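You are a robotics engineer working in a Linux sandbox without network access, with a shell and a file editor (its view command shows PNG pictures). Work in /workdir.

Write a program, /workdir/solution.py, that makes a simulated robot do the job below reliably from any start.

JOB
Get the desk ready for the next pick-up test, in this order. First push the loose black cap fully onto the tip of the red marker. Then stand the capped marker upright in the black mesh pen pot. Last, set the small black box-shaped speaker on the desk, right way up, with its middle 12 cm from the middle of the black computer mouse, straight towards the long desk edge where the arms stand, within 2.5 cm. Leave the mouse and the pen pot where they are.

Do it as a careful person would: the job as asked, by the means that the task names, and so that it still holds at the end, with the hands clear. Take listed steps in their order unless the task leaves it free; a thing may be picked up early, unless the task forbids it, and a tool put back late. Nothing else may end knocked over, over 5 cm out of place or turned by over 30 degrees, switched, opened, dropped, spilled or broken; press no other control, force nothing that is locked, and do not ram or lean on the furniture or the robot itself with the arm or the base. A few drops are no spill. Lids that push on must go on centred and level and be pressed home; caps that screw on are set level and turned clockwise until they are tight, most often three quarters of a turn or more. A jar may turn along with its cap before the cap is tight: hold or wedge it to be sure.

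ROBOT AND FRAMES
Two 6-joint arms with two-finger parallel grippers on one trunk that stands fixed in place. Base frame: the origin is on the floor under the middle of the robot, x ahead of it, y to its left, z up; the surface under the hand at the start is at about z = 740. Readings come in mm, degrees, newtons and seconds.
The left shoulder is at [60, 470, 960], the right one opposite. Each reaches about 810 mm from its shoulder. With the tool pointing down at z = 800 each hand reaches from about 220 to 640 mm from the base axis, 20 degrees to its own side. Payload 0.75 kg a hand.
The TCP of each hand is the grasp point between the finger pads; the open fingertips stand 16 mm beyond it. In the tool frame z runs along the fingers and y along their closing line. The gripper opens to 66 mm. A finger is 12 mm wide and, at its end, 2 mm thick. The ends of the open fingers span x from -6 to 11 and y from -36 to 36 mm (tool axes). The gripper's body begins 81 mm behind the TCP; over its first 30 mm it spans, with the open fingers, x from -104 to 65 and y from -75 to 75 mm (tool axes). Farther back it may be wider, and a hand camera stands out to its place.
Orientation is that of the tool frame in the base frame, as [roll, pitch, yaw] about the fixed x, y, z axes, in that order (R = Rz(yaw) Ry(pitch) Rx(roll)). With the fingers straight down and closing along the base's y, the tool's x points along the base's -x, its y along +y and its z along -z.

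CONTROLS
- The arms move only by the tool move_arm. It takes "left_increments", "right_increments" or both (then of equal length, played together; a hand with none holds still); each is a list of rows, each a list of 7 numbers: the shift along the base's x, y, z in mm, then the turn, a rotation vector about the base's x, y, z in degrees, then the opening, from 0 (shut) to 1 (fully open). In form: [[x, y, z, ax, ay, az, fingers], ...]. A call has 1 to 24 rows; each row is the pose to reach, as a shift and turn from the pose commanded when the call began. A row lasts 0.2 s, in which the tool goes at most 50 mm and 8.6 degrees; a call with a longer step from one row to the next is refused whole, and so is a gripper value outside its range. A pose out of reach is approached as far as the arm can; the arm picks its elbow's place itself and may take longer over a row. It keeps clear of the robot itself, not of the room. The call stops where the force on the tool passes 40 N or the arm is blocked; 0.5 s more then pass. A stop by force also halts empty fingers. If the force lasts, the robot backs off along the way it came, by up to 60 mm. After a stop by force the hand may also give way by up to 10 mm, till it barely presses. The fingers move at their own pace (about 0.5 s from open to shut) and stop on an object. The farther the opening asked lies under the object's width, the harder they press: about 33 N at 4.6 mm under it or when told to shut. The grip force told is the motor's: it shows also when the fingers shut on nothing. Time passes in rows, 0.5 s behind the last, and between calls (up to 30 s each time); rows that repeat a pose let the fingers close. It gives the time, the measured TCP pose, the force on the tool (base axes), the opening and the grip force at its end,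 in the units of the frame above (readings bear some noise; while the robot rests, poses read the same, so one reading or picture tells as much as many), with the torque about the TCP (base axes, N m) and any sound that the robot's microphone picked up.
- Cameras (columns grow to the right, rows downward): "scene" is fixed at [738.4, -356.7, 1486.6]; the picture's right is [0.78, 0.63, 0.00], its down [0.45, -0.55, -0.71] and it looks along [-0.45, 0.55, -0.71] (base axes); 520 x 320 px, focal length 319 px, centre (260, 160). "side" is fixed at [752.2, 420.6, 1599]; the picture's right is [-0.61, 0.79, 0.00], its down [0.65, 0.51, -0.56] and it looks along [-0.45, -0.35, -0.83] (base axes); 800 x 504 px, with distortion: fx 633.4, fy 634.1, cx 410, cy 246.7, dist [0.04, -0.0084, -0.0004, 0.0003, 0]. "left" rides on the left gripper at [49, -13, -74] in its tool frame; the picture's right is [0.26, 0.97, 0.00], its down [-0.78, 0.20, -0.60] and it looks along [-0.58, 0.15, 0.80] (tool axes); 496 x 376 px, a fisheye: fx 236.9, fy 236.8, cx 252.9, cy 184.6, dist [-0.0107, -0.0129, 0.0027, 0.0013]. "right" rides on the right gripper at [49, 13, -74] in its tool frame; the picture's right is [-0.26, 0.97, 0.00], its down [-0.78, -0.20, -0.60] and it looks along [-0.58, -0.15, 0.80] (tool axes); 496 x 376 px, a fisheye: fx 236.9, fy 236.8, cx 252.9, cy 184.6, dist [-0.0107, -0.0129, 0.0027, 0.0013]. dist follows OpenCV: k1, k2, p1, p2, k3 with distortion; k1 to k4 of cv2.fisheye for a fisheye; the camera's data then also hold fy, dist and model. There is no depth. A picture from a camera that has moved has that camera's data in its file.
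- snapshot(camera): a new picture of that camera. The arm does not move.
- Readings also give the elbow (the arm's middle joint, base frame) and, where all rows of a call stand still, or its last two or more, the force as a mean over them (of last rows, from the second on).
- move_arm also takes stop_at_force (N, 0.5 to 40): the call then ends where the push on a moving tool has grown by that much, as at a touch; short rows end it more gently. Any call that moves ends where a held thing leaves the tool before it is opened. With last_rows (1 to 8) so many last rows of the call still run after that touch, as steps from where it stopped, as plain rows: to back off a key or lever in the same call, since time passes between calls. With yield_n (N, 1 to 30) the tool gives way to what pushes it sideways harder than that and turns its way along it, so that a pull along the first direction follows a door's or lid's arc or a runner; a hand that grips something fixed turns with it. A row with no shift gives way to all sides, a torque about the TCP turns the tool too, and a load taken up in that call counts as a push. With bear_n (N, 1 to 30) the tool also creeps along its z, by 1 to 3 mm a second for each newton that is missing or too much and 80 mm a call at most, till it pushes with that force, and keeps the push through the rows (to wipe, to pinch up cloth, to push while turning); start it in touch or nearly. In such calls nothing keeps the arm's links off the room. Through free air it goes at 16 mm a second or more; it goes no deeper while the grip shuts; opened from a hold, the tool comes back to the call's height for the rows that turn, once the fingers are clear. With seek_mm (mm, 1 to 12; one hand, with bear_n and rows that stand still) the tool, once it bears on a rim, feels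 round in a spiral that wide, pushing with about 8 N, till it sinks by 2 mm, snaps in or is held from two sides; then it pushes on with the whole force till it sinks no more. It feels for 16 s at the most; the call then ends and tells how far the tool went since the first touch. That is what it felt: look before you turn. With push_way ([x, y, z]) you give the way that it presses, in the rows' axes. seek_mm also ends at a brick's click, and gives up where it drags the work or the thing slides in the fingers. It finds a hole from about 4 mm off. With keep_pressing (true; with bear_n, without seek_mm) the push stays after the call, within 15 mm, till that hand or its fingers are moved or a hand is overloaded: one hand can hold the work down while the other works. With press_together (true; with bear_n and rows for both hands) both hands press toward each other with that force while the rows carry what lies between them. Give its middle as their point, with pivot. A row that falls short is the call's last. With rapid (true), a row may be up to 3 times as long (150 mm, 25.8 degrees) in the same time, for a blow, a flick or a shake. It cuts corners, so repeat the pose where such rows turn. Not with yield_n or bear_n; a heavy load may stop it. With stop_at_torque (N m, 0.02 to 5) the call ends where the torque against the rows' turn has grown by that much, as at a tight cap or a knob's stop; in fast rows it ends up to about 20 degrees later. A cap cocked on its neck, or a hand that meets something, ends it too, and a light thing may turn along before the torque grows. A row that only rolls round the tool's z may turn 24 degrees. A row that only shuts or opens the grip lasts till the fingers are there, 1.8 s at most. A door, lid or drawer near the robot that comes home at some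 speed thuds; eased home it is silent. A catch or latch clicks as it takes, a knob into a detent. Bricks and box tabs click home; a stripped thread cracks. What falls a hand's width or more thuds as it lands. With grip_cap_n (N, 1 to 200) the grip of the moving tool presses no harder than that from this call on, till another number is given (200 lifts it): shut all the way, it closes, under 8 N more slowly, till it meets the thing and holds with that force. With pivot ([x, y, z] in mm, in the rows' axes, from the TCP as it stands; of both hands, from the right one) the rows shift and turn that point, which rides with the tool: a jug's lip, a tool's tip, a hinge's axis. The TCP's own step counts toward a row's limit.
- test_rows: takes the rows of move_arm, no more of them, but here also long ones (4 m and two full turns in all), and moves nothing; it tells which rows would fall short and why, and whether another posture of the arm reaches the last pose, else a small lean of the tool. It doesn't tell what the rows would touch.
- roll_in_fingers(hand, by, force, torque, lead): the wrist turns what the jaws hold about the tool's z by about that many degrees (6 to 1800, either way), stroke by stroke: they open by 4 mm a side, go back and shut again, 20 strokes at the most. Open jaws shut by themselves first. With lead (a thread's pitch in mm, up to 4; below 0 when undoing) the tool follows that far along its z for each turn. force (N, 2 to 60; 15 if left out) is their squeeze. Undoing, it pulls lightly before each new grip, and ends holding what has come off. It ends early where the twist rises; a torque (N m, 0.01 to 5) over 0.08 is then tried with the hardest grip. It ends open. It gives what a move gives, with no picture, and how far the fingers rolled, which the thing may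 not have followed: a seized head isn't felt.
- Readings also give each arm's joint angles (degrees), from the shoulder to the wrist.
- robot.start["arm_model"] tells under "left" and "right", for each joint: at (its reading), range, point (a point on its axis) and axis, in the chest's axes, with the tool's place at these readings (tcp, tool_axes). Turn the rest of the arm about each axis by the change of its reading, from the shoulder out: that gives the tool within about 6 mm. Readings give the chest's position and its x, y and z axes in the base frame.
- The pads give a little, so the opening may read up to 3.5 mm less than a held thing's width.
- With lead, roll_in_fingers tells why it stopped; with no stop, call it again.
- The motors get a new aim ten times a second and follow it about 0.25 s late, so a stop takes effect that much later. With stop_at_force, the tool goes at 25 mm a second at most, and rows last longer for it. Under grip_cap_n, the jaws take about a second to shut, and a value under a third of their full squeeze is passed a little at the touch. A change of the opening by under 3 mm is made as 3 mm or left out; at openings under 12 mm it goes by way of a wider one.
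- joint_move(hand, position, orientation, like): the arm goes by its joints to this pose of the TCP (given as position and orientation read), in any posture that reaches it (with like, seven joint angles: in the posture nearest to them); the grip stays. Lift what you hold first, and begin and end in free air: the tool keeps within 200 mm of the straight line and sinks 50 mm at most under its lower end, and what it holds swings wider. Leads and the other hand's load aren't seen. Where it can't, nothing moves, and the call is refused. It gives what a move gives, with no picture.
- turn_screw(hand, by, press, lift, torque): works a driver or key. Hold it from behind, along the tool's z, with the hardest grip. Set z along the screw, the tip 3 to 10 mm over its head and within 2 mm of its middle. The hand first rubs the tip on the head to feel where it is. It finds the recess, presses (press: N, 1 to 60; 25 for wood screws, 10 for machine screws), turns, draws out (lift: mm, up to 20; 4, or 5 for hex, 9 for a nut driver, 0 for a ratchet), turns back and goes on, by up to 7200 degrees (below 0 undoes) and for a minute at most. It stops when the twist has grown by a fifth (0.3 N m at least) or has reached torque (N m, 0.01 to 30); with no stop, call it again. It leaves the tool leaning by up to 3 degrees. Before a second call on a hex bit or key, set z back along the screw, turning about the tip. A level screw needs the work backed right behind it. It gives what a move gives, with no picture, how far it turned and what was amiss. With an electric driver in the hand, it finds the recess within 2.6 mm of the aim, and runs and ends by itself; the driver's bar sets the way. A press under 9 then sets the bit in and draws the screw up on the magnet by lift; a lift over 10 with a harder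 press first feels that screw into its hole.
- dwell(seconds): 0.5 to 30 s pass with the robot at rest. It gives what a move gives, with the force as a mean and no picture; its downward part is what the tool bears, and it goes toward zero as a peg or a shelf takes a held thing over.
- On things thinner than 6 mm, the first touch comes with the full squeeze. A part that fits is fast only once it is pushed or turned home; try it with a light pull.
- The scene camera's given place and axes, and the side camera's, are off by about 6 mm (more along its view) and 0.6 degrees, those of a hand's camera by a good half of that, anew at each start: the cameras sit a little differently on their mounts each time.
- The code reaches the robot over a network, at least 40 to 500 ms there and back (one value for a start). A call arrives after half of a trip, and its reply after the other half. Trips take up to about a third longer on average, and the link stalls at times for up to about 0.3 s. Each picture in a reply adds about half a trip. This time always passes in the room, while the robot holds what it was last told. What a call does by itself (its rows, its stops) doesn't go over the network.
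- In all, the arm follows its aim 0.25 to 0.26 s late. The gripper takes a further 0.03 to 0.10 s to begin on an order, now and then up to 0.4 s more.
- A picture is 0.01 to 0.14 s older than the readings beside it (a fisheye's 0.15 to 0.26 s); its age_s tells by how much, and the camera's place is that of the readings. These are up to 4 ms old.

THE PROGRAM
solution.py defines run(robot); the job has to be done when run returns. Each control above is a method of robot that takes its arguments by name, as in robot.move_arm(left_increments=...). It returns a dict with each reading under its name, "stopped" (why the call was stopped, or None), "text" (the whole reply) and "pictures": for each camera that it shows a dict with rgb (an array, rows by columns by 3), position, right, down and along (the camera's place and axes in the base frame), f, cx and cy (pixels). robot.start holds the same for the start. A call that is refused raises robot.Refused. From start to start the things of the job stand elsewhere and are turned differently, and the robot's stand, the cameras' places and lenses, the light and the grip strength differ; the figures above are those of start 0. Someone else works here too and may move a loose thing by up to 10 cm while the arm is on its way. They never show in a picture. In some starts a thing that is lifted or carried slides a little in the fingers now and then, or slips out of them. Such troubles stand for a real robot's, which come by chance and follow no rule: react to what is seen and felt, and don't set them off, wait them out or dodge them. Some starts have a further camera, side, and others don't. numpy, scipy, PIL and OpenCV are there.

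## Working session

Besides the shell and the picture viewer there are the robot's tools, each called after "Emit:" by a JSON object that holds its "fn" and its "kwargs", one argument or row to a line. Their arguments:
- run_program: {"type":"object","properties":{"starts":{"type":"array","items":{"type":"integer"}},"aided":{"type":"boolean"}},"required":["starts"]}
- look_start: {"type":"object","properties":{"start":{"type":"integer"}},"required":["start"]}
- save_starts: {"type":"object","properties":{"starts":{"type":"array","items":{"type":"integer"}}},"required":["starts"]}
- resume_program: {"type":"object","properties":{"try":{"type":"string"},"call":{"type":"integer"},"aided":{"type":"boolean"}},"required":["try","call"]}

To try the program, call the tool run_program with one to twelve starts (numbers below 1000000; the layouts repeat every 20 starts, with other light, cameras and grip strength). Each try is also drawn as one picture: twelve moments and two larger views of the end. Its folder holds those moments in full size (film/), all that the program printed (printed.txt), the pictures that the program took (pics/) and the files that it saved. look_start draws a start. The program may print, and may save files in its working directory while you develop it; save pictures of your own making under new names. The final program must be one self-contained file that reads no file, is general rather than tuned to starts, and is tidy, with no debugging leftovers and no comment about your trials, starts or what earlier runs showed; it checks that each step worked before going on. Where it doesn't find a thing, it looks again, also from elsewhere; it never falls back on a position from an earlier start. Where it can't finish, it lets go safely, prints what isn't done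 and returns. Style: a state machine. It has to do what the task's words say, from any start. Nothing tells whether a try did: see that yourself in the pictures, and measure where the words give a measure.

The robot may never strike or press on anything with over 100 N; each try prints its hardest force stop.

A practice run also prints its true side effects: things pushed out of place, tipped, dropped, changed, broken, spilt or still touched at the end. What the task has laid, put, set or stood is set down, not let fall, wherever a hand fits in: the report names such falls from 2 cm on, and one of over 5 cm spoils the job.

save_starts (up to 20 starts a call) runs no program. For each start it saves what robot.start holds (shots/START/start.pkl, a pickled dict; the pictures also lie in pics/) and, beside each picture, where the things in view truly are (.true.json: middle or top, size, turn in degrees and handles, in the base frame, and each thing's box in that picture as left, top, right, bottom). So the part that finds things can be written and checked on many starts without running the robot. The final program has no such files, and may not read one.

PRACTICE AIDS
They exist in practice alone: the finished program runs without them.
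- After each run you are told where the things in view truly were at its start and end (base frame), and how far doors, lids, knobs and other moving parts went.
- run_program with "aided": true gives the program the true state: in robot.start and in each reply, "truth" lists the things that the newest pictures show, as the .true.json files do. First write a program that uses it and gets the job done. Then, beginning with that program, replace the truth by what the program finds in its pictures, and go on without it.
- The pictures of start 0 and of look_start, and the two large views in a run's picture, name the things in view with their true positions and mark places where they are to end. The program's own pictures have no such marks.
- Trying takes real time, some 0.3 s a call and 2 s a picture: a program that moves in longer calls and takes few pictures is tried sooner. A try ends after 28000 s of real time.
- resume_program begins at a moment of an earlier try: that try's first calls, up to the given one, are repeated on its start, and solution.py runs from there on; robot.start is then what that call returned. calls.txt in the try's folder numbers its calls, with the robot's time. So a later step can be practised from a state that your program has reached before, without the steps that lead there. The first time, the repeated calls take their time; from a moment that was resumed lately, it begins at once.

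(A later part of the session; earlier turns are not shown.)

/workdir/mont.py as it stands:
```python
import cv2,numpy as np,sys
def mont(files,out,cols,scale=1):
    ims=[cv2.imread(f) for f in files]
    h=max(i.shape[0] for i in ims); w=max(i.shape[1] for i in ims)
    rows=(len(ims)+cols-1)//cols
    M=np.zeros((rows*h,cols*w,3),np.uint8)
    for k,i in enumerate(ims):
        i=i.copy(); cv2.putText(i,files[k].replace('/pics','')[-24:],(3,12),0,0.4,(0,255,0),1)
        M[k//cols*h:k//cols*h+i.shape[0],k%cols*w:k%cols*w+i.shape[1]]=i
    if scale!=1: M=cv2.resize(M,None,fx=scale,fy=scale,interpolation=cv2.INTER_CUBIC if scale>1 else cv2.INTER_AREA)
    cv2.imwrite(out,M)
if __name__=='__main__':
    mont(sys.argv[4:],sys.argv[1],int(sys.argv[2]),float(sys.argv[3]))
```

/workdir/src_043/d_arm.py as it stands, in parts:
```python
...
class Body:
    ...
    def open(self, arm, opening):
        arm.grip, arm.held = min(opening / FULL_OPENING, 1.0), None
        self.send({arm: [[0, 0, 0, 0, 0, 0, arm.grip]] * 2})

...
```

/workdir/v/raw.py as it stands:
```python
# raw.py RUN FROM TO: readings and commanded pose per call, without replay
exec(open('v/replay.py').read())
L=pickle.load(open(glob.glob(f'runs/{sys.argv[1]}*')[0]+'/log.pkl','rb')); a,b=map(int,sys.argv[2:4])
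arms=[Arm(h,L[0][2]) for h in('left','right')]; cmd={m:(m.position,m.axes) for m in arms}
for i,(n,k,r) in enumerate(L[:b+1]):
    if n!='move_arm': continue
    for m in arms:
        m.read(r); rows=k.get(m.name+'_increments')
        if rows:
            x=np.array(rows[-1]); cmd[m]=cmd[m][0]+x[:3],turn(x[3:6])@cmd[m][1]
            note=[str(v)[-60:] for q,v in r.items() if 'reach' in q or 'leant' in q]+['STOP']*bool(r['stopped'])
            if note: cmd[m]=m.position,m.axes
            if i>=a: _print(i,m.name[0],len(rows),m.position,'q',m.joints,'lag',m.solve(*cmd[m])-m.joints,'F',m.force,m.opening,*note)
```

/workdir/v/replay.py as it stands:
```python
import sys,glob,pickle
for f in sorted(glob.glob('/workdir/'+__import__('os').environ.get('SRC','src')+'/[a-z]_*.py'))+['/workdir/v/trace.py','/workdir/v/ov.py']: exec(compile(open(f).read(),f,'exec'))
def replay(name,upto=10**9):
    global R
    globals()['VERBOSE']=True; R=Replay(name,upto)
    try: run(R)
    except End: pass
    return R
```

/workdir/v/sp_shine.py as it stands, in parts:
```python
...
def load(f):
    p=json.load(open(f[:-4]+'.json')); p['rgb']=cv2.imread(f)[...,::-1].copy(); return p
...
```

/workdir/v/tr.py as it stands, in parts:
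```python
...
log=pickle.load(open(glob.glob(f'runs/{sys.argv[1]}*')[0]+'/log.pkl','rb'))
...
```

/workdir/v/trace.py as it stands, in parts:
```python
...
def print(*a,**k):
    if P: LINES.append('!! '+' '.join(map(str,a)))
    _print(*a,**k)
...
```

Emit:
{"fn": "run_program", "kwargs": {
  "starts": [68,72,75,76,77,78,79,80,81,82,83,84],
  "aided": true
}}

```text
start 68: the program ran to its end; ended at 544 s after 323 calls; force stops 0; side effects: none; picture: runs/043_start68/film.png
truly, at the start (base frame, mm): red marker middle [463.0, 0.0, 746.0], turned -90.0 degrees; pen pot middle [333.0, 244.0, 789.0], turned 53.0 degrees; small speaker middle [600.0, 151.0, 750.0], turned 114.0 degrees; desk top [645.0, -350.0, 740.0], turned -90.0 degrees; computer mouse middle [503.0, -149.0, 760.0], turned -89.0 degrees; main mouse button middle [529.0, -136.0, 763.0], turned to -0.0 degrees (shut 0.0, open 2.0); scroll wheel middle [534.0, -148.0, 761.0], turned to -0.0 degrees (shut 0.0, open 360.0); menu mouse button middle [533.0, -161.0, 762.0], turned to -0.0 degrees (shut 0.0, open 2.0); red marker cap middle [550.0, -20.0, 765.0], turned -90.0 degrees
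truly, at the end (base frame, mm): red marker middle [352.0, 256.0, 807.0], turned 30.0 degrees; pen pot middle [333.0, 244.0, 789.0], turned 53.0 degrees; small speaker middle [375.0, -150.0, 750.0], turned 130.0 degrees; desk top [645.0, -350.0, 740.0], turned -90.0 degrees; computer mouse middle [503.0, -149.0, 760.0], turned -89.0 degrees; red marker cap middle [361.0, 261.0, 856.0], turned -36.0 degrees; menu mouse button middle [533.0, -161.0, 762.0], turned to -0.0 degrees (shut 0.0, open 2.0); main mouse button middle [529.0, -136.0, 763.0], turned to -0.0 degrees (shut 0.0, open 2.0); scroll wheel middle [534.0, -148.0, 761.0], turned to -0.0 degrees (shut 0.0, open 360.0); mouse mat middle [570.0, 320.0, 742.0], turned -87.0 degrees; small usb plug middle [642.0, -362.0, 772.0], turned -2.0 degrees
truly, parts that move: main mouse button turns from 0 (shut) to 2 (open) degrees: -0 at the start, -0 to -0 on the way, -0 at the end; scroll wheel turns from 0 (shut) to 360 (open) degrees: -0 at the start, -0 to -0 on the way, -0 at the end; menu mouse button turns from 0 (shut) to 2 (open) degrees: -0 at the start, -0 to -0 on the way, -0 at the end; space key slides from 0 (shut) to 2 (open) mm: -0 at the start, -0 to -0 on the way, -0 at the end; alt key slides from 0 (shut) to 2 (open) mm: -0 at the start, -0 to -0 on the way, -0 at the end; m key slides from 0 (shut) to 2 (open) mm: -0 at the start, -0 to -0 on the way, -0 at the end; menu key slides from 0 (shut) to 2 (open) mm: -0 at the start, -0 to -0 on the way, -0 at the end; fn key slides from 0 (shut) to 2 (open) mm: -0 at the start, -0 to -0 on the way, -0 at the end
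fetch_parts: moved meanwhile: marker
The desk is ready.
324 calls, picks ['marker', 'marker', 'cap', 'speaker'] pecks 1

start 72: the program ran to its end; ended at 614 s after 348 calls; force stops 0; side effects: none; picture: runs/043_start72/film.png
truly, at the start (base frame, mm): red marker middle [413.0, -50.0, 746.0], turned -90.0 degrees; pen pot middle [320.0, 239.0, 789.0], turned 173.0 degrees; small speaker middle [554.0, 105.0, 750.0], turned -147.0 degrees; desk top [595.0, -400.0, 740.0], turned -90.0 degrees; computer mouse middle [604.0, -84.0, 760.0], turned -89.0 degrees; red marker cap middle [500.0, -70.0, 765.0], turned -90.0 degrees; mouse mat middle [520.0, 270.0, 742.0], turned -87.0 degrees; main mouse button middle [630.0, -71.0, 763.0], turned to -0.0 degrees (shut 0.0, open 2.0)
truly, at the end (base frame, mm): red marker middle [309.0, 219.0, 807.0], turned -119.0 degrees; pen pot middle [320.0, 239.0, 789.0], turned 173.0 degrees; small speaker middle [482.0, -78.0, 750.0], turned 114.0 degrees; desk top [595.0, -400.0, 740.0], turned -90.0 degrees; computer mouse middle [604.0, -84.0, 760.0], turned -89.0 degrees; red marker cap middle [304.0, 210.0, 856.0], turned -133.0 degrees; mouse mat middle [520.0, 270.0, 742.0], turned -87.0 degrees; small usb plug middle [592.0, -412.0, 772.0], turned -2.0 degrees; menu mouse button middle [634.0, -96.0, 762.0], turned to -0.0 degrees (shut 0.0, open 2.0); board usb socket middle [591.0, -449.0, 772.0], slid to 0.0 (shut 0.0, open 0.0); scroll wheel middle [635.0, -83.0, 761.0], turned to -0.0 degrees (shut 0.0, open 360.0); main mouse button middle [630.0, -71.0, 763.0], turned to -0.0 degrees (shut 0.0, open 2.0); usb cable middle [665.0, -285.0, 747.0]; round power plug middle [645.0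, -434.0, 774.0], turned -2.0 degrees; board power socket middle [645.0, -450.0, 774.0], slid to 0.0 (shut 0.0, open 0.0)
truly, parts that move: main mouse button turns from 0 (shut) to 2 (open) degrees: -0 at the start, -0 to -0 on the way, -0 at the end; scroll wheel turns from 0 (shut) to 360 (open) degrees: -0 at the start, -0 to -0 on the way, -0 at the end; menu mouse button turns from 0 (shut) to 2 (open) degrees: -0 at the start, -0 to -0 on the way, -0 at the end; space key slides from 0 (shut) to 2 (open) mm: -0 at the start, -0 to -0 on the way, -0 at the end; alt key slides from 0 (shut) to 2 (open) mm: -0 at the start, -0 to -0 on the way, -0 at the end; menu key slides from 0 (shut) to 2 (open) mm: -0 at the start, -0 to -0 on the way, -0 at the end; board usb socket slides from 0 (shut) to 0 (open) mm: 0 at the start, 0 to 0 on the way, 0 at the end; board power socket slides from 0 (shut) to 0 (open) mm: 0 at the start, 0 to 0 on the way, 0 at the end
fetch_parts: the marker is not where it was
cap_marker: the cap does not come into line with the marker
The desk is ready.
349 calls, picks ['marker', 'cap', 'speaker'] pecks 4

start 75: the program ran to its end; ended at 536 s after 354 calls; force stops 1, the hardest at 40 N; side effects: none; picture: runs/043_start75/film.png
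truly, at the start (base frame, mm): red marker middle [413.0, 0.0, 746.0], turned -90.0 degrees; pen pot middle [328.0, 128.0, 789.0], turned 178.0 degrees; small speaker middle [452.0, 123.0, 750.0], turned 170.0 degrees; desk top [595.0, -350.0, 740.0], turned -90.0 degrees; computer mouse middle [553.0, -145.0, 760.0], turned -89.0 degrees; red marker cap middle [500.0, -20.0, 765.0], turned -90.0 degrees; main mouse button middle [579.0, -132.0, 763.0], turned to -0.0 degrees (shut 0.0, open 2.0); menu mouse button middle [583.0, -157.0, 762.0], turned to -0.0 degrees (shut 0.0, open 2.0); scroll wheel middle [584.0, -144.0, 761.0], turned to -0.0 degrees (shut 0.0, open 360.0); mouse mat middle [520.0, 320.0, 742.0], turned -87.0 degrees; small usb plug middle [592.0, -362.0, 772.0], turned -2.0 degrees; usb cable middle [665.0, -235.0, 747.0]
truly, at the end (base frame, mm): red marker middle [337.0, 130.0, 807.0], turned 18.0 degrees; pen pot middle [328.0, 128.0, 789.0], turned 178.0 degrees; small speaker middle [434.0, -142.0, 750.0], turned 147.0 degrees; desk top [595.0, -350.0, 740.0], turned -90.0 degrees; computer mouse middle [553.0, -145.0, 760.0], turned -89.0 degrees; red marker cap middle [337.0, 130.0, 857.0], turned -8.0 degrees; mouse mat middle [520.0, 320.0, 742.0], turned -87.0 degrees; menu mouse button middle [583.0, -157.0, 762.0], turned to -0.0 degrees (shut 0.0, open 2.0); main mouse button middle [579.0, -132.0, 763.0], turned to -0.0 degrees (shut 0.0, open 2.0); scroll wheel middle [584.0, -144.0, 761.0], turned to -0.0 degrees (shut 0.0, open 360.0); small usb plug middle [592.0, -362.0, 772.0], turned -2.0 degrees; round power plug middle [645.0, -384.0, 774.0], turned -2.0 degrees; seventh lead plug middle [626.0, -438.0, 785.0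], turned -92.0 degrees; eighth lead plug middle [619.0, -450.0, 785.0], turned -92.0 degrees; usb cable middle [665.0, -235.0, 747.0]; board power socket middle [645.0, -400.0, 774.0], slid to 0.0 (shut 0.0, open 0.0)
truly, parts that move: main mouse button turns from 0 (shut) to 2 (open) degrees: -0 at the start, -0 to -0 on the way, -0 at the end; menu mouse button turns from 0 (shut) to 2 (open) degrees: -0 at the start, -0 to -0 on the way, -0 at the end; scroll wheel turns from 0 (shut) to 360 (open) degrees: -0 at the start, -0 to -0 on the way, -0 at the end; back arrow key slides from 0 (shut) to 2 (open) mm: -0 at the start, -0 to -0 on the way, -0 at the end; second alt key slides from 0 (shut) to 2 (open) mm: -0 at the start, -0 to -0 on the way, -0 at the end; down arrow key slides from 0 (shut) to 2 (open) mm: -0 at the start, -0 to -0 on the way, -0 at the end; second ctrl key slides from 0 (shut) to 2 (open) mm: -0 at the start, -0 to -0 on the way, -0 at the end; board power socket slides from 0 (shut) to 0 (open) mm: 0 at the start, 0 to 0 on the way, 0 at the end
fetch_speaker: stopped in row 4 (left hand): the force on the tool passed its limit at 40 N (the readings are from after the stop); the commanded pose is now the measured one
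The desk is ready.
355 calls, picks ['marker', 'cap', 'speaker', 'speaker'] pecks 7

start 76: the program ran to its end; ended at 343 s after 234 calls; force stops 0; side effects: none; picture: runs/043_start76/film.png
truly, at the start (base frame, mm): red marker middle [463.0, 0.0, 746.0], turned -90.0 degrees; pen pot middle [398.0, 265.0, 789.0], turned 84.0 degrees; small speaker middle [451.0, 61.0, 750.0], turned 46.0 degrees; desk top [645.0, -350.0, 740.0], turned -90.0 degrees; computer mouse middle [679.0, -37.0, 760.0], turned -89.0 degrees; red marker cap middle [550.0, -20.0, 765.0], turned -90.0 degrees; mouse mat middle [570.0, 320.0, 742.0], turned -87.0 degrees
truly, at the end (base frame, mm): red marker middle [392.0, 243.0, 807.0], turned -101.0 degrees; pen pot middle [398.0, 265.0, 789.0], turned 84.0 degrees; small speaker middle [555.0, -39.0, 750.0], turned 59.0 degrees; desk top [645.0, -350.0, 740.0], turned -90.0 degrees; computer mouse middle [679.0, -37.0, 760.0], turned -89.0 degrees; red marker cap middle [390.0, 233.0, 856.0], turned -122.0 degrees; mouse mat middle [570.0, 320.0, 742.0], turned -87.0 degrees; small usb plug middle [642.0, -362.0, 772.0], turned -2.0 degrees
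truly, parts that move: main mouse button turns from 0 (shut) to 2 (open) degrees: -0 at the start, -0 to -0 on the way, -0 at the end; menu mouse button turns from 0 (shut) to 2 (open) degrees: -0 at the start, -0 to -0 on the way, -0 at the end; scroll wheel turns from 0 (shut) to 360 (open) degrees: -0 at the start, -0 to -0 on the way, -0 at the end; back arrow key slides from 0 (shut) to 2 (open) mm: -0 at the start, -0 to -0 on the way, -0 at the end; down arrow key slides from 0 (shut) to 2 (open) mm: -0 at the start, -0 to -0 on the way, -0 at the end; second alt key slides from 0 (shut) to 2 (open) mm: -0 at the start, -0 to -0 on the way, -0 at the end; second ctrl key slides from 0 (shut) to 2 (open) mm: -0 at the start, -0 to -0 on the way, -0 at the end; board power socket slides from 0 (shut) to 0 (open) mm: 0 at the start, 0 to 0 on the way, 0 at the end
The desk is ready.
235 calls, picks ['marker', 'cap', 'speaker'] pecks 4

start 77: the program ran to its end; ended at 580 s after 291 calls; force stops 0; side effects: none; picture: runs/043_start77/film.png
truly, at the start (base frame, mm): red marker middle [413.0, -50.0, 746.0], turned -90.0 degrees; pen pot middle [284.0, 133.0, 789.0], turned -39.0 degrees; small speaker middle [640.0, 74.0, 750.0], turned -74.0 degrees; desk top [595.0, -400.0, 740.0], turned -90.0 degrees; computer mouse middle [615.0, -206.0, 760.0], turned -89.0 degrees; red marker cap middle [500.0, -70.0, 765.0], turned -90.0 degrees; main mouse button middle [641.0, -192.0, 763.0], turned to -0.0 degrees (shut 0.0, open 2.0); menu mouse button middle [645.0, -217.0, 762.0], turned to -0.0 degrees (shut 0.0, open 2.0); scroll wheel middle [646.0, -204.0, 761.0], turned to -0.0 degrees (shut 0.0, open 360.0); small usb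 plug middle [592.0, -412.0, 772.0], turned -2.0 degrees; usb cable middle [665.0, -285.0, 747.0]
truly, at the end (base frame, mm): red marker middle [274.0, 112.0, 807.0], turned -108.0 degrees; pen pot middle [284.0, 133.0, 789.0], turned -39.0 degrees; small speaker middle [493.0, -210.0, 750.0], turned -42.0 degrees; desk top [595.0, -400.0, 740.0], turned -90.0 degrees; computer mouse middle [615.0, -206.0, 760.0], turned -89.0 degrees; red marker cap middle [272.0, 103.0, 856.0], turned -159.0 degrees; mouse mat middle [520.0, 270.0, 742.0], turned -87.0 degrees; small usb plug middle [592.0, -412.0, 772.0], turned -2.0 degrees; main mouse button middle [641.0, -192.0, 763.0], turned to -0.0 degrees (shut 0.0, open 2.0); menu mouse button middle [645.0, -217.0, 762.0], turned to -0.0 degrees (shut 0.0, open 2.0); scroll wheel middle [646.0, -204.0, 761.0], turned to -0.0 degrees (shut 0.0, open 360.0); usb cable middle [665.0, -285.0, 747.0]; round power plug middle [645.0, -434.0, 774.0], turned -2.0 degrees; board power socket middle [645.0, -450.0, 774.0], slid to 0.0 (shut 0.0, open 0.0); seventh lead plug middle [626.0, -489.0, 785.0], turned -92.0 degrees; eighth lead plug middle [618.0, -500.0, 785.0], turned -92.0 degrees
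truly, parts that move: main mouse button turns from 0 (shut) to 2 (open) degrees: -0 at the start, -0 to -0 on the way, -0 at the end; menu mouse button turns from 0 (shut) to 2 (open) degrees: -0 at the start, -0 to -0 on the way, -0 at the end; scroll wheel turns from 0 (shut) to 360 (open) degrees: -0 at the start, -0 to -0 on the way, -0 at the end; back arrow key slides from 0 (shut) to 2 (open) mm: -0 at the start, -0 to -0 on the way, -0 at the end; second alt key slides from 0 (shut) to 2 (open) mm: -0 at the start, -0 to -0 on the way, -0 at the end; space key slides from 0 (shut) to 2 (open) mm: -0 at the start, -0 to -0 on the way, -0 at the end; down arrow key slides from 0 (shut) to 2 (open) mm: -0 at the start, -0 to -0 on the way, -0 at the end; second ctrl key slides from 0 (shut) to 2 (open) mm: -0 at the start, -0 to -0 on the way, -0 at the end
The desk is ready.
292 calls, picks ['marker', 'cap', 'speaker', 'speaker'] pecks 2

start 78: the program ran to its end; ended at 685 s after 370 calls; force stops 0; side effects: none; picture: runs/043_start78/film.png
truly, at the start (base frame, mm): red marker middle [413.0, -50.0, 746.0], turned -90.0 degrees; pen pot middle [405.0, 29.0, 789.0], turned -83.0 degrees; small speaker middle [632.0, 80.0, 750.0], turned 54.0 degrees; desk top [595.0, -400.0, 740.0], turned -90.0 degrees; computer mouse middle [467.0, -124.0, 760.0], turned -89.0 degrees; menu mouse button middle [497.0, -136.0, 762.0], turned to -0.0 degrees (shut 0.0, open 2.0); scroll wheel middle [498.0, -123.0, 761.0], turned to -0.0 degrees (shut 0.0, open 360.0); main mouse button middle [493.0, -111.0, 763.0], turned to -0.0 degrees (shut 0.0, open 2.0); red marker cap middle [500.0, -70.0, 765.0], turned -90.0 degrees; mouse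 mat middle [520.0, 270.0, 742.0], turned -87.0 degrees; small usb plug middle [592.0, -412.0, 772.0], turned -2.0 degrees; usb cable middle [665.0, -285.0, 747.0]; board usb socket middle [591.0, -449.0, 772.0], slid to 0.0 (shut 0.0, open 0.0); round power plug middle [645.0, -434.0, 774.0], turned -2.0 degrees; board power socket middle [645.0, -450.0, 774.0], slid to 0.0 (shut 0.0, open 0.0); seventh lead plug middle [626.0, -489.0, 785.0], turned -92.0 degrees
truly, at the end (base frame, mm): red marker middle [406.0, 4.0, 807.0], turned -88.0 degrees; pen pot middle [405.0, 29.0, 789.0], turned -83.0 degrees; small speaker middle [345.0, -123.0, 750.0], turned -30.0 degrees; desk top [595.0, -400.0, 740.0], turned -90.0 degrees; computer mouse middle [467.0, -124.0, 760.0], turned -89.0 degrees; red marker cap middle [407.0, -4.0, 857.0], turned -72.0 degrees; menu mouse button middle [497.0, -136.0, 762.0], turned to -0.0 degrees (shut 0.0, open 2.0); scroll wheel middle [498.0, -123.0, 761.0], turned to -0.0 degrees (shut 0.0, open 360.0); main mouse button middle [493.0, -111.0, 763.0], turned to -0.0 degrees (shut 0.0, open 2.0); mouse mat middle [520.0, 270.0, 742.0], turned -87.0 degrees; small usb plug middle [592.0, -412.0, 772.0], turned -2.0 degrees; board usb socket middle [591.0, -449.0, 772.0], slid to 0.0 (shut 0.0, open 0.0); usb cable middle [665.0, -285.0, 747.0]; round power plug middle [645.0, -434.0, 774.0], turned -2.0 degrees
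truly, parts that move: menu mouse button turns from 0 (shut) to 2 (open) degrees: -0 at the start, -0 to -0 on the way, -0 at the end; scroll wheel turns from 0 (shut) to 360 (open) degrees: -0 at the start, -0 to -0 on the way, -0 at the end; main mouse button turns from 0 (shut) to 2 (open) degrees: -0 at the start, -0 to -0 on the way, -0 at the end; board usb socket slides from 0 (shut) to 0 (open) mm: 0 at the start, 0 to 0 on the way, 0 at the end; board power socket slides from 0 (shut) to 0 (open) mm: 0 at the start, 0 to 0 on the way, 0 at the end; second charger bay contact spring slides from 0 (shut) to 2 (open) mm: -0 at the start, -0 to -0 on the way, -0 at the end; second charger bay slides from 0 (shut) to 0 (open) mm: -0 at the start, -0 to -0 on the way, -0 at the end; space key slides from 0 (shut) to 2 (open) mm: -0 at the start, -0 to -0 on the way, -0 at the end
fetch_parts: moved meanwhile: marker
The desk is ready.
371 calls, picks ['marker', 'marker', 'cap', 'speaker', 'speaker'] pecks 1

start 79: the program ran to its end; ended at 520 s after 300 calls; force stops 0; side effects: none; picture: runs/043_start79/film.png
truly, at the start (base frame, mm): red marker middle [463.0, 0.0, 746.0], turned -90.0 degrees; pen pot middle [392.0, 183.0, 789.0], turned -180.0 degrees; small speaker middle [483.0, 158.0, 750.0], turned -125.0 degrees; desk top [645.0, -350.0, 740.0], turned -90.0 degrees; computer mouse middle [561.0, -103.0, 760.0], turned -89.0 degrees; red marker cap middle [550.0, -20.0, 765.0], turned -90.0 degrees; main mouse button middle [587.0, -90.0, 763.0], turned to -0.0 degrees (shut 0.0, open 2.0); mouse mat middle [570.0, 320.0, 742.0], turned -87.0 degrees; scroll wheel middle [592.0, -102.0, 761.0], turned to -0.0 degrees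 (shut 0.0, open 360.0); menu mouse button middle [591.0, -115.0, 762.0], turned to -0.0 degrees (shut 0.0, open 2.0)
truly, at the end (base frame, mm): red marker middle [389.0, 159.0, 807.0], turned -96.0 degrees; pen pot middle [392.0, 183.0, 789.0], turned -180.0 degrees; small speaker middle [437.0, -108.0, 750.0], turned -18.0 degrees; desk top [645.0, -350.0, 740.0], turned -90.0 degrees; computer mouse middle [561.0, -103.0, 760.0], turned -89.0 degrees; red marker cap middle [388.0, 150.0, 856.0], turned -165.0 degrees; mouse mat middle [570.0, 320.0, 742.0], turned -87.0 degrees; menu mouse button middle [591.0, -115.0, 762.0], turned to -0.0 degrees (shut 0.0, open 2.0); scroll wheel middle [592.0, -102.0, 761.0], turned to -0.0 degrees (shut 0.0, open 360.0); main mouse button middle [587.0, -90.0, 763.0], turned to -0.0 degrees (shut 0.0, open 2.0); small usb plug middle [642.0, -362.0, 772.0], turned -2.0 degrees; board usb socket middle [641.0, -399.0, 772.0], slid to 0.0 (shut 0.0, open 0.0)
truly, parts that move: main mouse button turns from 0 (shut) to 2 (open) degrees: -0 at the start, -0 to -0 on the way, -0 at the end; scroll wheel turns from 0 (shut) to 360 (open) degrees: -0 at the start, -0 to -0 on the way, -0 at the end; menu mouse button turns from 0 (shut) to 2 (open) degrees: -0 at the start, -0 to -0 on the way, -0 at the end; second alt key slides from 0 (shut) to 2 (open) mm: -0 at the start, -0 to -0 on the way, -0 at the end; second ctrl key slides from 0 (shut) to 2 (open) mm: -0 at the start, -0 to -0 on the way, -0 at the end; space key slides from 0 (shut) to 2 (open) mm: -0 at the start, -0 to -0 on the way, -0 at the end; board usb socket slides from 0 (shut) to 0 (open) mm: 0 at the start, 0 to 0 on the way, 0 at the end; board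 power socket slides from 0 (shut) to 0 (open) mm: 0 at the start, 0 to 0 on the way, 0 at the end
The desk is ready.
301 calls, picks ['marker', 'cap', 'speaker', 'speaker'] pecks 1

start 80: the program ran to its end; ended at 338 s after 235 calls; force stops 0; side effects: none; picture: runs/043_start80/film.png
truly, at the start (base frame, mm): red marker middle [463.0, 50.0, 746.0], turned -90.0 degrees; pen pot middle [360.0, 299.0, 789.0], turned -23.0 degrees; small speaker middle [591.0, 209.0, 750.0], turned 121.0 degrees; desk top [645.0, -300.0, 740.0], turned -90.0 degrees; computer mouse middle [556.0, -43.0, 760.0], turned -89.0 degrees; red marker cap middle [550.0, 30.0, 765.0], turned -90.0 degrees; main mouse button middle [582.0, -30.0, 763.0], turned to -0.0 degrees (shut 0.0, open 2.0); menu mouse button middle [586.0, -55.0, 762.0], turned to -0.0 degrees (shut 0.0, open 2.0); scroll wheel middle [587.0, -42.0, 761.0], turned to -0.0 degrees (shut 0.0, open 360.0)
truly, at the end (base frame, mm): red marker middle [358.0, 276.0, 807.0], turned -103.0 degrees; pen pot middle [360.0, 299.0, 789.0], turned -23.0 degrees; small speaker middle [438.0, -41.0, 750.0], turned 129.0 degrees; desk top [645.0, -300.0, 740.0], turned -90.0 degrees; computer mouse middle [556.0, -43.0, 760.0], turned -89.0 degrees; red marker cap middle [355.0, 266.0, 856.0], turned -120.0 degrees; mouse mat middle [570.0, 370.0, 742.0], turned -87.0 degrees; menu mouse button middle [586.0, -55.0, 762.0], turned to -0.0 degrees (shut 0.0, open 2.0); small usb plug middle [642.0, -312.0, 772.0], turned -2.0 degrees; scroll wheel middle [587.0, -42.0, 761.0], turned to -0.0 degrees (shut 0.0, open 360.0); main mouse button middle [582.0, -30.0, 763.0], turned to -0.0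 degrees (shut 0.0, open 2.0); board usb socket middle [641.0, -349.0, 772.0], slid to 0.0 (shut 0.0, open 0.0); eighth lead plug middle [669.0, -400.0, 785.0], turned -92.0 degrees; seventh lead plug middle [676.0, -388.0, 785.0], turned -92.0 degrees; first signal lead middle [584.0, -520.0, 779.0]; round power plug middle [695.0, -334.0, 774.0], turned -2.0 degrees
truly, parts that move: main mouse button turns from 0 (shut) to 2 (open) degrees: -0 at the start, -0 to -0 on the way, -0 at the end; menu mouse button turns from 0 (shut) to 2 (open) degrees: -0 at the start, -0 to -0 on the way, -0 at the end; scroll wheel turns from 0 (shut) to 360 (open) degrees: -0 at the start, -0 to -0 on the way, -0 at the end; board usb socket slides from 0 (shut) to 0 (open) mm: 0 at the start, 0 to 0 on the way, 0 at the end; back arrow key slides from 0 (shut) to 2 (open) mm: -0 at the start, -0 to -0 on the way, -0 at the end; down arrow key slides from 0 (shut) to 2 (open) mm: -0 at the start, -0 to -0 on the way, -0 at the end; second alt key slides from 0 (shut) to 2 (open) mm: -0 at the start, -0 to -0 on the way, -0 at the end; second ctrl key slides from 0 (shut) to 2 (open) mm: -0 at the start, -0 to -0 on the way, -0 at the end
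The desk is ready.
236 calls, picks ['marker', 'cap', 'speaker'] pecks 1

start 81: the program ran to its end; ended at 1172 s after 721 calls; force stops 0; side effects: none; picture: runs/043_start81/film.png
truly, at the start (base frame, mm): red marker middle [413.0, 0.0, 746.0], turned -90.0 degrees; pen pot middle [437.0, 79.0, 789.0], turned 167.0 degrees; small speaker middle [646.0, 113.0, 750.0], turned 170.0 degrees; desk top [595.0, -350.0, 740.0], turned -90.0 degrees; computer mouse middle [505.0, -84.0, 760.0], turned -89.0 degrees; red marker cap middle [500.0, -20.0, 765.0], turned -90.0 degrees; main mouse button middle [531.0, -71.0, 763.0], turned to -0.0 degrees (shut 0.0, open 2.0); menu mouse button middle [535.0, -96.0, 762.0], turned to -0.0 degrees (shut 0.0, open 2.0); scroll wheel middle [536.0, -83.0, 761.0], turned to -0.0 degrees (shut 0.0, open 360.0); mouse mat middle [520.0, 320.0, 742.0], turned -87.0 degrees; small usb plug middle [592.0, -362.0, 772.0], turned -2.0 degrees
truly, at the end (base frame, mm): red marker middle [326.0, 207.0, 746.0], turned 135.0 degrees; pen pot middle [437.0, 79.0, 789.0], turned 167.0 degrees; small speaker middle [646.0, 113.0, 750.0], turned 170.0 degrees; desk top [595.0, -350.0, 740.0], turned -90.0 degrees; computer mouse middle [505.0, -84.0, 760.0], turned -89.0 degrees; mouse mat middle [520.0, 320.0, 742.0], turned -87.0 degrees; first signal lead middle [534.0, -570.0, 779.0]; small usb plug middle [592.0, -362.0, 772.0], turned -2.0 degrees; second signal lead middle [535.0, -603.0, 789.0]; wide tape strip middle [550.0, -526.0, 740.0], turned -90.0 degrees; plain tape flag middle [578.0, -552.0, 781.0], turned -107.0 degrees; wired breadboard middle [526.0, -595.0, 744.0], turned -70.0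 degrees; input tape flag middle [583.0, -614.0, 817.0], turned -92.0 degrees; green circuit board middle [626.0, -443.0, 769.0], turned -92.0 degrees; second board lead middle [629.0, -524.0, 812.0]; first board lead middle [640.0, -507.0, 801.0]
truly, parts that move: main mouse button turns from 0 (shut) to 2 (open) degrees: -0 at the start, -0 to -0 on the way, -0 at the end; menu mouse button turns from 0 (shut) to 2 (open) degrees: -0 at the start, -0 to -0 on the way, -0 at the end; scroll wheel turns from 0 (shut) to 360 (open) degrees: -0 at the start, -0 to -0 on the way, -0 at the end; board power socket slides from 0 (shut) to 0 (open) mm: 0 at the start, 0 to 0 on the way, 0 at the end; forward arrow key slides from 0 (shut) to 2 (open) mm: -0 at the start, -0 to -0 on the way, -0 at the end; down arrow key slides from 0 (shut) to 2 (open) mm: -0 at the start, -0 to -0 on the way, -0 at the end; back arrow key slides from 0 (shut) to 2 (open) mm: -0 at the start, -0 to -0 on the way, -0 at the end; second ctrl key slides from 0 (shut) to 2 (open) mm: -0 at the start, -0 to -0 on the way, -0 at the end
cap_marker: the cap has slipped out of the right hand
survey: stopped in row 5 (right hand): the held thing left the tool; the commanded pose is now the measured one
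survey: the cap is not in sight
survey: the cap is not in sight
survey: the cap is not in sight
survey: the cap is not in sight
survey: the cap is not in sight
survey: the cap is not in sight
survey: the cap is not in sight
survey: the cap is not in sight
survey: the cap is not in sight
survey: the cap is not in sight
survey: the cap is not in sight
survey: the cap is not in sight
Not done: capping the marker; standing the marker in the pot; setting the speaker down before the mouse
722 calls, picks ['marker', 'marker', 'cap'] pecks 10

start 82: the program ran to its end; ended at 598 s after 313 calls; force stops 0; side effects: none; picture: runs/043_start82/film.png
truly, at the start (base frame, mm): red marker middle [413.0, 50.0, 746.0], turned -90.0 degrees; pen pot middle [408.0, 158.0, 789.0], turned -68.0 degrees; small speaker middle [608.0, 171.0, 750.0], turned 144.0 degrees; desk top [595.0, -300.0, 740.0], turned -90.0 degrees; computer mouse middle [468.0, -105.0, 760.0], turned -89.0 degrees; main mouse button middle [494.0, -92.0, 763.0], turned to -0.0 degrees (shut 0.0, open 2.0); scroll wheel middle [499.0, -104.0, 761.0], turned to -0.0 degrees (shut 0.0, open 360.0); menu mouse button middle [498.0, -117.0, 762.0], turned to -0.0 degrees (shut 0.0, open 2.0); red marker cap middle [500.0, 30.0, 765.0], turned -90.0 degrees; small usb plug middle [592.0, -312.0, 772.0], turned -2.0 degrees; usb cable middle [665.0, -185.0, 747.0]; board usb socket middle [591.0, -349.0, 772.0], slid to 0.0 (shut 0.0, open 0.0); mouse mat middle [520.0, 370.0, 742.0], turned -87.0 degrees
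truly, at the end (base frame, mm): red marker middle [430.0, 169.0, 807.0], turned 24.0 degrees; pen pot middle [408.0, 158.0, 789.0], turned -68.0 degrees; small speaker middle [347.0, -107.0, 750.0], turned 118.0 degrees; desk top [595.0, -300.0, 740.0], turned -90.0 degrees; computer mouse middle [468.0, -105.0, 760.0], turned -89.0 degrees; red marker cap middle [438.0, 172.0, 857.0], turned -48.0 degrees; menu mouse button middle [498.0, -117.0, 762.0], turned to -0.0 degrees (shut 0.0, open 2.0); scroll wheel middle [499.0, -104.0, 761.0], turned to -0.0 degrees (shut 0.0, open 360.0); main mouse button middle [494.0, -92.0, 763.0], turned to -0.0 degrees (shut 0.0, open 2.0); small usb plug middle [592.0, -312.0, 772.0], turned -2.0 degrees; mouse mat middle [520.0, 370.0, 742.0], turned -87.0 degrees; board usb socket middle [591.0, -349.0, 772.0], slid to 0.0 (shut 0.0, open 0.0); eighth lead plug middle [619.0, -400.0, 785.0], turned -92.0 degrees; seventh lead plug middle [626.0, -388.0, 785.0], turned -92.0 degrees; round power plug middle [645.0, -334.0, 774.0], turned -2.0 degrees; green circuit board middle [626.0, -393.0, 769.0], turned -92.0 degrees
truly, parts that move: main mouse button turns from 0 (shut) to 2 (open) degrees: -0 at the start, -0 to -0 on the way, -0 at the end; scroll wheel turns from 0 (shut) to 360 (open) degrees: -0 at the start, -0 to -0 on the way, -0 at the end; menu mouse button turns from 0 (shut) to 2 (open) degrees: -0 at the start, -0 to -0 on the way, -0 at the end; board usb socket slides from 0 (shut) to 0 (open) mm: 0 at the start, 0 to 0 on the way, 0 at the end; board power socket slides from 0 (shut) to 0 (open) mm: 0 at the start, 0 to 0 on the way, 0 at the end; back arrow key slides from 0 (shut) to 2 (open) mm: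 -0 at the start, -0 to -0 on the way, -0 at the end; down arrow key slides from 0 (shut) to 2 (open) mm: -0 at the start, -0 to -0 on the way, -0 at the end; second alt key slides from 0 (shut) to 2 (open) mm: -0 at the start, -0 to -0 on the way, -0 at the end
fetch_parts: moved meanwhile: marker
The desk is ready.
314 calls, picks ['marker', 'marker', 'cap', 'speaker'] pecks 3

start 83: the program ran to its end; ended at 529 s after 290 calls; force stops 0; side effects: none; picture: runs/043_start83/film.png
truly, at the start (base frame, mm): red marker middle [413.0, 0.0, 746.0], turned -90.0 degrees; pen pot middle [324.0, 212.0, 789.0], turned 33.0 degrees; small speaker middle [645.0, 99.0, 750.0], turned -97.0 degrees; desk top [595.0, -350.0, 740.0], turned -90.0 degrees; computer mouse middle [637.0, -137.0, 760.0], turned -89.0 degrees; red marker cap middle [500.0, -20.0, 765.0], turned -90.0 degrees
truly, at the end (base frame, mm): red marker middle [335.0, 217.0, 807.0], turned 11.0 degrees; pen pot middle [324.0, 212.0, 789.0], turned 33.0 degrees; small speaker middle [512.0, -140.0, 750.0], turned -151.0 degrees; desk top [595.0, -350.0, 740.0], turned -90.0 degrees; computer mouse middle [637.0, -137.0, 760.0], turned -89.0 degrees; red marker cap middle [335.0, 217.0, 857.0], turned -45.0 degrees; mouse mat middle [520.0, 320.0, 742.0], turned -87.0 degrees; small usb plug middle [592.0, -362.0, 772.0], turned -2.0 degrees; board usb socket middle [591.0, -399.0, 772.0], slid to 0.0 (shut 0.0, open 0.0); eighth lead plug middle [619.0, -450.0, 785.0], turned -92.0 degrees; usb cable middle [665.0, -235.0, 747.0]; menu mouse button middle [667.0, -149.0, 762.0], turned to -0.0 degrees (shut 0.0, open 2.0); green circuit board middle [626.0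, -443.0, 769.0], turned -92.0 degrees; main mouse button middle [663.0, -124.0, 763.0], turned to -0.0 degrees (shut 0.0, open 2.0); scroll wheel middle [668.0, -136.0, 761.0], turned to -0.0 degrees (shut 0.0, open 360.0)
truly, parts that move: main mouse button turns from 0 (shut) to 2 (open) degrees: -0 at the start, -0 to -0 on the way, -0 at the end; scroll wheel turns from 0 (shut) to 360 (open) degrees: -0 at the start, -0 to -0 on the way, -0 at the end; menu mouse button turns from 0 (shut) to 2 (open) degrees: -0 at the start, -0 to -0 on the way, -0 at the end; back arrow key slides from 0 (shut) to 2 (open) mm: -0 at the start, -0 to -0 on the way, -0 at the end; second alt key slides from 0 (shut) to 2 (open) mm: -0 at the start, -0 to -0 on the way, -0 at the end; down arrow key slides from 0 (shut) to 2 (open) mm: -0 at the start, -0 to -0 on the way, -0 at the end; second ctrl key slides from 0 (shut) to 2 (open) mm: -0 at the start, -0 to -0 on the way, -0 at the end; board usb socket slides from 0 (shut) to 0 (open) mm: 0 at the start, 0 to 0 on the way, 0 at the end
The desk is ready.
291 calls, picks ['marker', 'cap', 'speaker', 'speaker'] pecks 2

start 84: the program ran to its end; ended at 458 s after 306 calls; force stops 0; side effects: none; picture: runs/043_start84/film.png
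truly, at the start (base frame, mm): red marker middle [463.0, 50.0, 746.0], turned -90.0 degrees; pen pot middle [325.0, 84.0, 789.0], turned 171.0 degrees; small speaker middle [510.0, 162.0, 750.0], turned 103.0 degrees; desk top [645.0, -300.0, 740.0], turned -90.0 degrees; computer mouse middle [677.0, 40.0, 760.0], turned -89.0 degrees; red marker cap middle [550.0, 30.0, 765.0], turned -90.0 degrees; mouse mat middle [570.0, 370.0, 742.0], turned -87.0 degrees
truly, at the end (base frame, mm): red marker middle [314.0, 63.0, 807.0], turned -119.0 degrees; pen pot middle [325.0, 84.0, 789.0], turned 171.0 degrees; small speaker middle [554.0, 40.0, 750.0], turned 160.0 degrees; desk top [645.0, -300.0, 740.0], turned -90.0 degrees; computer mouse middle [677.0, 40.0, 760.0], turned -89.0 degrees; red marker cap middle [310.0, 55.0, 857.0], turned -145.0 degrees; mouse mat middle [570.0, 370.0, 742.0], turned -87.0 degrees; small usb plug middle [642.0, -312.0, 772.0], turned -2.0 degrees; board usb socket middle [641.0, -349.0, 772.0], slid to 0.0 (shut 0.0, open 0.0); first signal lead middle [584.0, -520.0, 779.0]; first lead plug middle [556.0, -526.0, 756.0], turned -70.0 degrees; green circuit board middle [676.0, -393.0, 769.0], turned -92.0 degrees; round power plug middle [695.0, -334.0, 774.0], turned -2.0 degrees; wide tape strip middle [600.0, -476.0, 740.0], turned -90.0 degrees; small chip middle [569.0, -526.0, 751.0], turned -70.0 degrees
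truly, parts that move: board usb socket slides from 0 (shut) to 0 (open) mm: 0 at the start, 0 to 0 on the way, 0 at the end; left carton flap turns from 180 (shut) to 0 (open) degrees: -0 at the start, -0 to -0 on the way, -0 at the end; front carton flap turns from 180 (shut) to 0 (open) degrees: 25 at the start, 25 to 25 on the way, 25 at the end; main mouse button turns from 0 (shut) to 2 (open) degrees: -0 at the start, -0 to -0 on the way, -0 at the end; scroll wheel turns from 0 (shut) to 360 (open) degrees: -0 at the start, -0 to -0 on the way, -0 at the end; menu mouse button turns from 0 (shut) to 2 (open) degrees: -0 at the start, -0 to -0 on the way, -0 at the end; space key slides from 0 (shut) to 2 (open) mm: -0 at the start, -0 to -0 on the way, -0 at the end; alt key slides from 0 (shut) to 2 (open) mm: -0 at the start, -0 to -0 on the way, -0 at the end
fetch_parts: moved meanwhile: marker
The desk is ready.
307 calls, picks ['marker', 'marker', 'cap', 'speaker'] pecks 1
```

```bash
cd /workdir; grep -v "seen" runs/043_start81/trace.txt | head -90 | cut -c1-200; cat v/tr.py v/mont.py
```

```text
[0 0s] == take marker right 8.3 (0, 15, -15, 30, -30, -42) ['left']
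[11 22s]    close mar [417.  -5.] h-1 s0.98 e[ 4. -5.] z-2 skew [ 0.7 -2.7  0.8]
[16 30s]    close mar [417.  -5.] h-1 s0.93 e[ 4. -5.] z-2 skew [ 0.8 -4.8  0.9]
[24 44s]    touch 0.8 [5.8, 13.6, 10.3]
[26 48s]    shut right 10.1 33.1
[27 50s] == pass_on
[38 61s]    in_fingers [(0.69, array([-1.7,  0.2, -1. , 11.8, -0.7])), (0.68, array([-1.5,  0.2, -0.2, 13. , -0.7]))]
[45 80s]    touch 0.1 [1.1, 0.7, 11.0]
[49 89s] == survey
[65 116s] == take marker left 0.8 (28,) []
[75 135s]    close mar [ 287. -124.] h-101 s0.97 e[-2. -8.] z-5 skew [-4.   0.6  0.6]
[81 145s]    close mar [ 287. -121.] h-101 s0.99 e[-2. -5.] z-9 skew [-2.3  0.2  0.7]
[92 166s]    touch 4.2 [6.6, -10.5, 10.9]
[94 169s]    shut left 10.4 33.2
[95 172s] == take cap right 1.2 (-35,) []
[111 198s]    close cap [502. -18.] h0 s0.83 e[2. 2.] z1 skew [-0.2 -2.3  1.5]
[116 206s]    close cap [503. -15.] h0 s0.96 e[3. 5.] z0 skew [ 1.5 -2.3  1.6]
[124 224s]    shut right 9.4 32.9
[125 226s] == cap_marker
[126 226s]    in_fingers [(0.72, array([-3.5, -0.3, -0.7, -3.7, -1.4])), (0.73, array([-3.5, -0.6, -3.9, -7.2, -1.1]))]
[127 226s]    in_fingers [(0.87, array([ 3.6,  0.1,  3.2, -1.4, -0.6])), (0.87, array([ 2.3, -0. ,  6. ,  1.3, -0.9]))]
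[152 261s]    look 0.71 0.92 0.69 0.38 off [ 14.5 -22.8 -12.5] t4.7 true d 16 dp [-13.3 -15.3  -2.1] sk [ 0.3  0.7  4.3 -1.1 -0.7  1.2]
[156 265s]    look 0.72 0.86 0.50 0.30 off [18.6  2.4  0.4] t0.8 true d 18 dp [-13.1 -13.9  -2. ] sk [ 0.2  1.   4.5 -2.  -0.5  1.3]
[161 268s]    look 0.72 0.76 0.53 0.44 off [11.1  1.1 -0.1] t0.1 true d 10 dp [-13.3 -13.6  -1.8] sk [ 0.2  0.9  4.5 -2.1 -0.5  1.4]
[165 271s]    look 0.71 0.73 0.41 0.52 off [ 1.2 -0.  -0.9] t1.0 true d 1 dp [-13.6 -13.2  -1.9] sk [ 0.1  1.   4.6 -2.1 -0.6  1.2]
[170 275s]    look 0.63 0.74 0.36 0.49 off [-8.6  0.8 -0.7] t1.4 true d -10 dp [-13.8 -12.6  -1.4] sk [ 0.1  1.1  4.8 -2.1 -1.   1.2]
[171 278s]    stroke -19 [-14.2   0.8  -0.2] [3.0, -0.2, -3.1]
[172 281s]    stroke -19 [-14.2   0.5  -0.8] [6.6, 0.9, -2.8]
[173 284s]    stroke -19 [-14.4  -0.4  -1.6] [3.4, -1.9, -1.2]
[174 286s]    stroke -19 [-14.6  -1.6  -1.5] [4.8, -0.6, -2.3]
[175 289s]    stroke -19 [-14.6  -1.2  -0.3] [5.3, -1.5, -1.8]
[176 292s]    stroke -19 [-14.2   0.7  -0.9] [15.4, 3.5, -0.4]
[177 293s]    stroke -7 [-9.9 -1.1 -0.5] [-3.6, -1.6, -1.9]
[182 296s]    look 0.63 0.74 0.33 0.53 off [-8.   1.1 -0.5] t1.1 true d -9 dp [-14.  -12.4  -1.6] sk [ 0.   1.3  4.8 -2.1 -1.1  1. ]
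[183 300s]    stroke -19 [-14.7   1.3  -1.2] [-1.0, -1.7, -1.6]
[184 302s]    stroke -19 [-14.8  -1.2  -0.5] [-1.9, -4.2, -1.1]
[185 305s]    stroke -19 [-14.7  -0.5  -1.3] [14.5, 3.9, 0.0]
[186 308s]    stroke -19 [-14.6   0.7  -2.1] [9.5, 0.7, -0.8]
!! cap_marker: the cap has slipped out of the right hand
[187 310s] == recover
[187 310s] == survey
[192 316s]    STOPPED stopped in row 5 (right hand): the held thing left the tool; the commanded pose is now the measured one
!! survey: stopped in row 5 (right hand): the held thing left the tool; the commanded pose is now the measured one
[192 316s] == recover
[192 316s] == survey
[197 326s]    heard thud
!! survey: the cap is not in sight
[237 392s] == recover
[237 392s] == survey
!! survey: the cap is not in sight
[277 459s] == recover
[277 459s] == survey
!! survey: the cap is not in sight
[318 535s] == recover
[319 543s] == survey
!! survey: the cap is not in sight
[363 610s] == recover
[363 610s] == survey
!! survey: the cap is not in sight
[403 676s] == recover
[403 676s] == survey
!! survey: the cap is not in sight
[443 739s] == recover
[443 739s] == survey
!! survey: the cap is not in sight
[484 805s] == recover
[485 811s] == survey
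!! survey: the cap is not in sight
[529 875s] == recover
[529 875s] == survey
!! survey: the cap is not in sight
[569 936s] == recover
[569 936s] == survey
!! survey: the cap is not in sight
[609 997s] == recover
[610 1004s] == survey
!! survey: the cap is not in sight
[654 1065s] == recover
[654 1065s] == survey
!! survey: the cap is not in sight
[695 1131s] == give_up
[706 1147s]    in_fingers [(0.67, array([ 0.2,  0.1, -0.9,  0.2, -0.3])), (0.69, array([-0.3,  0.2, -6.6, -7.6, -0.5]))]
[713 1159s]    touch 0.1 [5.4, -0.5, 21.8]
!! Not done: capping the marker; standing the marker in the pot; setting the speaker down before the mouse
!! 722 calls, picks ['marker', 'marker', 'cap'] pecks 10
# tr.py RUN NAME: changes of a thing's true place per call
import sys,glob,pickle,numpy as np
log=pickle.load(open(glob.glob(f'runs/{sys.argv[1]}*')[0]+'/log.pkl','rb'))
a,b=(int(sys.argv[3]),int(sys.argv[4])) if len(sys.argv)>3 else (0,10**6)
for name in sys.argv[2].split(','):
    last=None;li=0
    for i,(n,k,r) in enumerate(log):
        for t in r.get('truth') or []:
            if t['name']==name and a<=i<=b:
                c=np.array(t['centre'])
                if last is None or np.linalg.norm(c-last)>2: print(name,f'{li}->{i}',n,c,t['yaw']); last=c
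                li=i
# mont.py RUN call... : the pictures taken at these calls
import sys,cv2,numpy as np,glob,pickle
run=glob.glob(f'/workdir/runs/{sys.argv[1]}*')[0]
log=pickle.load(open(run+'/log.pkl','rb'))
files={c:sorted(glob.glob(f'{run}/pics/*_{c}.png'),key=lambda f:int(f.split('/')[-1].split('_')[0])) for c in('left','right','scene','side')}
at={}
for i,(n,k,r) in enumerate(log):
    for c in (r.get('pictures') or {}): at.setdefault(i,[]).append(files[c].pop(0))
ims=[]
for n in sys.argv[2:]:
    im=cv2.imread(at[int(n)][0]); h=400; im=cv2.resize(im,(int(im.shape[1]*h/im.shape[0]),h)); cv2.putText(im,n,(3,14),0,0.5,(0,255,0),1); ims.append(im)
cv2.imwrite('/workdir/v/a.png',np.hstack(ims))
```

```bash
cd /workdir && SRC=src_043 python3 v/raw.py 043_start81 180 200 | cut -c1-220; python3 v/tr.py 043_start81 'red marker cap' 180 260; python3 - <<'E'
import pickle
L=pickle.load(open('/workdir/runs/043_start81/log.pkl','rb'))
print([(i,k.get('camera')) for i,(n,k,r) in enumerate(L[:215]) if i>178 and n=='snapshot'])
print([(i,r['right_opening'],r['left_opening'],r['right_grip_force'],r.get('heard')) for i,(n,k,r) in enumerate(L[:200]) if i>178 and n!='snapshot'])
E
```

```text
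180 l 1 [ 266.8 -137.7  947.2] q [-76.   34.3  73.2  30.9  31.6  96. ] lag [ 0.2 -1.6  1.1  3.3 -2.7 -2.9] F [1.4, -4.1, -2.9] 10.4
180 r 1 [ 376.7 -146.6  957.3] q [ 23.7  33.9  82.7  58.2  95.9 -15.2] lag [ 0.4  0.7 -1.3 -1.   0.  -0.1] F [-7.7, -4.2, 2.6] 9.0
183 r 10 [ 368.9 -144.6  955.6] q [ 24.7  33.9  82.6  57.   96.6 -14.3] lag [ 0.8  0.1 -0.9 -1.   0.5 -0.3] F [-1.0, -1.7, -1.6] 9.0
184 r 10 [ 367.1 -146.5  956.5] q [ 24.7  33.8  82.7  56.9  97.3 -13.2] lag [ 1.  -0.1 -1.1 -1.1  0.3 -0.4] F [-1.9, -4.2, -1.1] 9.0
185 r 10 [ 367.3 -146.6  955.7] q [ 24.7  33.8  82.8  56.7  97.1 -12.5] lag [ 1.1 -0.2 -1.  -1.2  0.6 -0.2] F [14.5, 3.9, 0.0] 9.0
186 r 10 [ 368.  -146.3  954.6] q [ 24.7  33.8  82.8  56.6  96.7 -11.8] lag [ 1.1 -0.2 -1.  -1.1  0.6 -0.3] F [9.5, 0.7, -0.8] 9.0
187 r 10 [ 368.  -147.7  955.9] q [ 24.4  33.7  83.   56.9  97.1 -11.3] lag [ 1.3 -0.2 -1.1 -1.   0.5 -0.2] F [9.3, 0.3, -0.9] 5.4
192 l 24 [ 258.8 -134.7 1061.2] q [-76.7  24.7  72.2  30.9  32.3  96.2] lag [0. 0. 0. 0. 0. 0.] F [1.1, 1.7, -0.6] 10.4 STOP
197 l 24 [346.6 138.6 884.9] q [-52.9  19.3  98.9   9.8  57.2  25.9] lag [ 0.9  1.3  1.  -1.7 -2.4  1.3] F [0.4, -0.8, 3.4] 10.4
198 l 13 [281.9 267.2 792.7] q [-42.2  27.8 111.2  -0.4  67.6  -3.6] lag [ 0.7  2.1  0.5 -1.2 -3.1  1.4] F [1.6, -2.7, 4.6] 10.4
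red marker cap 0->180 move_arm [ 351. -148.  952.] -127.0
red marker cap 182->183 move_arm [ 344. -147.  950.] -126.0
red marker cap 183->184 move_arm [ 342. -149.  952.] -126.0
red marker cap 185->186 move_arm [ 343. -149.  950.] -127.0
red marker cap 186->187 move_arm [ 340. -153.  953.] -126.0
red marker cap 191->192 move_arm [ 337. -147. 1058.] -102.0
red marker cap 196->197 move_arm [446.  72. 751.] 32.0
[(181, 'left'), (182, 'right'), (188, 'scene'), (189, 'side'), (190, 'left'), (191, 'right'), (193, 'scene'), (194, 'side'), (195, 'left'), (196, 'right'), (199, 'scene'), (200, 'side'), (201, 'left'), (202, 'right'), (204, 'scene'), (205, 'side'), (206, 'left'), (207, 'right'), (209, 'scene'), (210, 'side'), (211, 'left'), (212, 'right'), (214, 'scene')]
[(179, 9.0, 10.4, 33.0, None), (180, 9.0, 10.4, 32.7, None), (183, 9.0, 10.4, 32.7, None), (184, 9.0, 10.4, 32.6, None), (185, 9.0, 10.4, 33.3, None), (186, 9.0, 10.4, 33.2, None), (187, 5.4, 10.4, 33.7, None), (192, 0.0, 10.4, 25.8, None), (197, 0.0, 10.4, 25.7, 'thud'), (198, 0.0, 10.4, 25.7, None)]
```

```bash
cd /workdir && python3 v/mont.py 043_start81 181 182 190 191 && python3 -c "
import cv2,numpy as np
a=cv2.imread('/workdir/v/a.png'); w=a.shape[1]//2; cv2.imwrite('/workdir/v/b.png',np.vstack([a[:,:w],a[:,w:2*w]]))"; python3 v/mont.py 043_start81 195 196 204 205 && python3 -c "
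import cv2,numpy as np
a=cv2.imread('/workdir/v/a.png'); w=527*2; b=a[:,w:]; c=np.zeros((400,b.shape[1],3),np.uint8); c[:,:w]=a[:,:w]; cv2.imwrite('/workdir/v/a.png',np.vstack([c,b]))"
```

```text
(no output)
```

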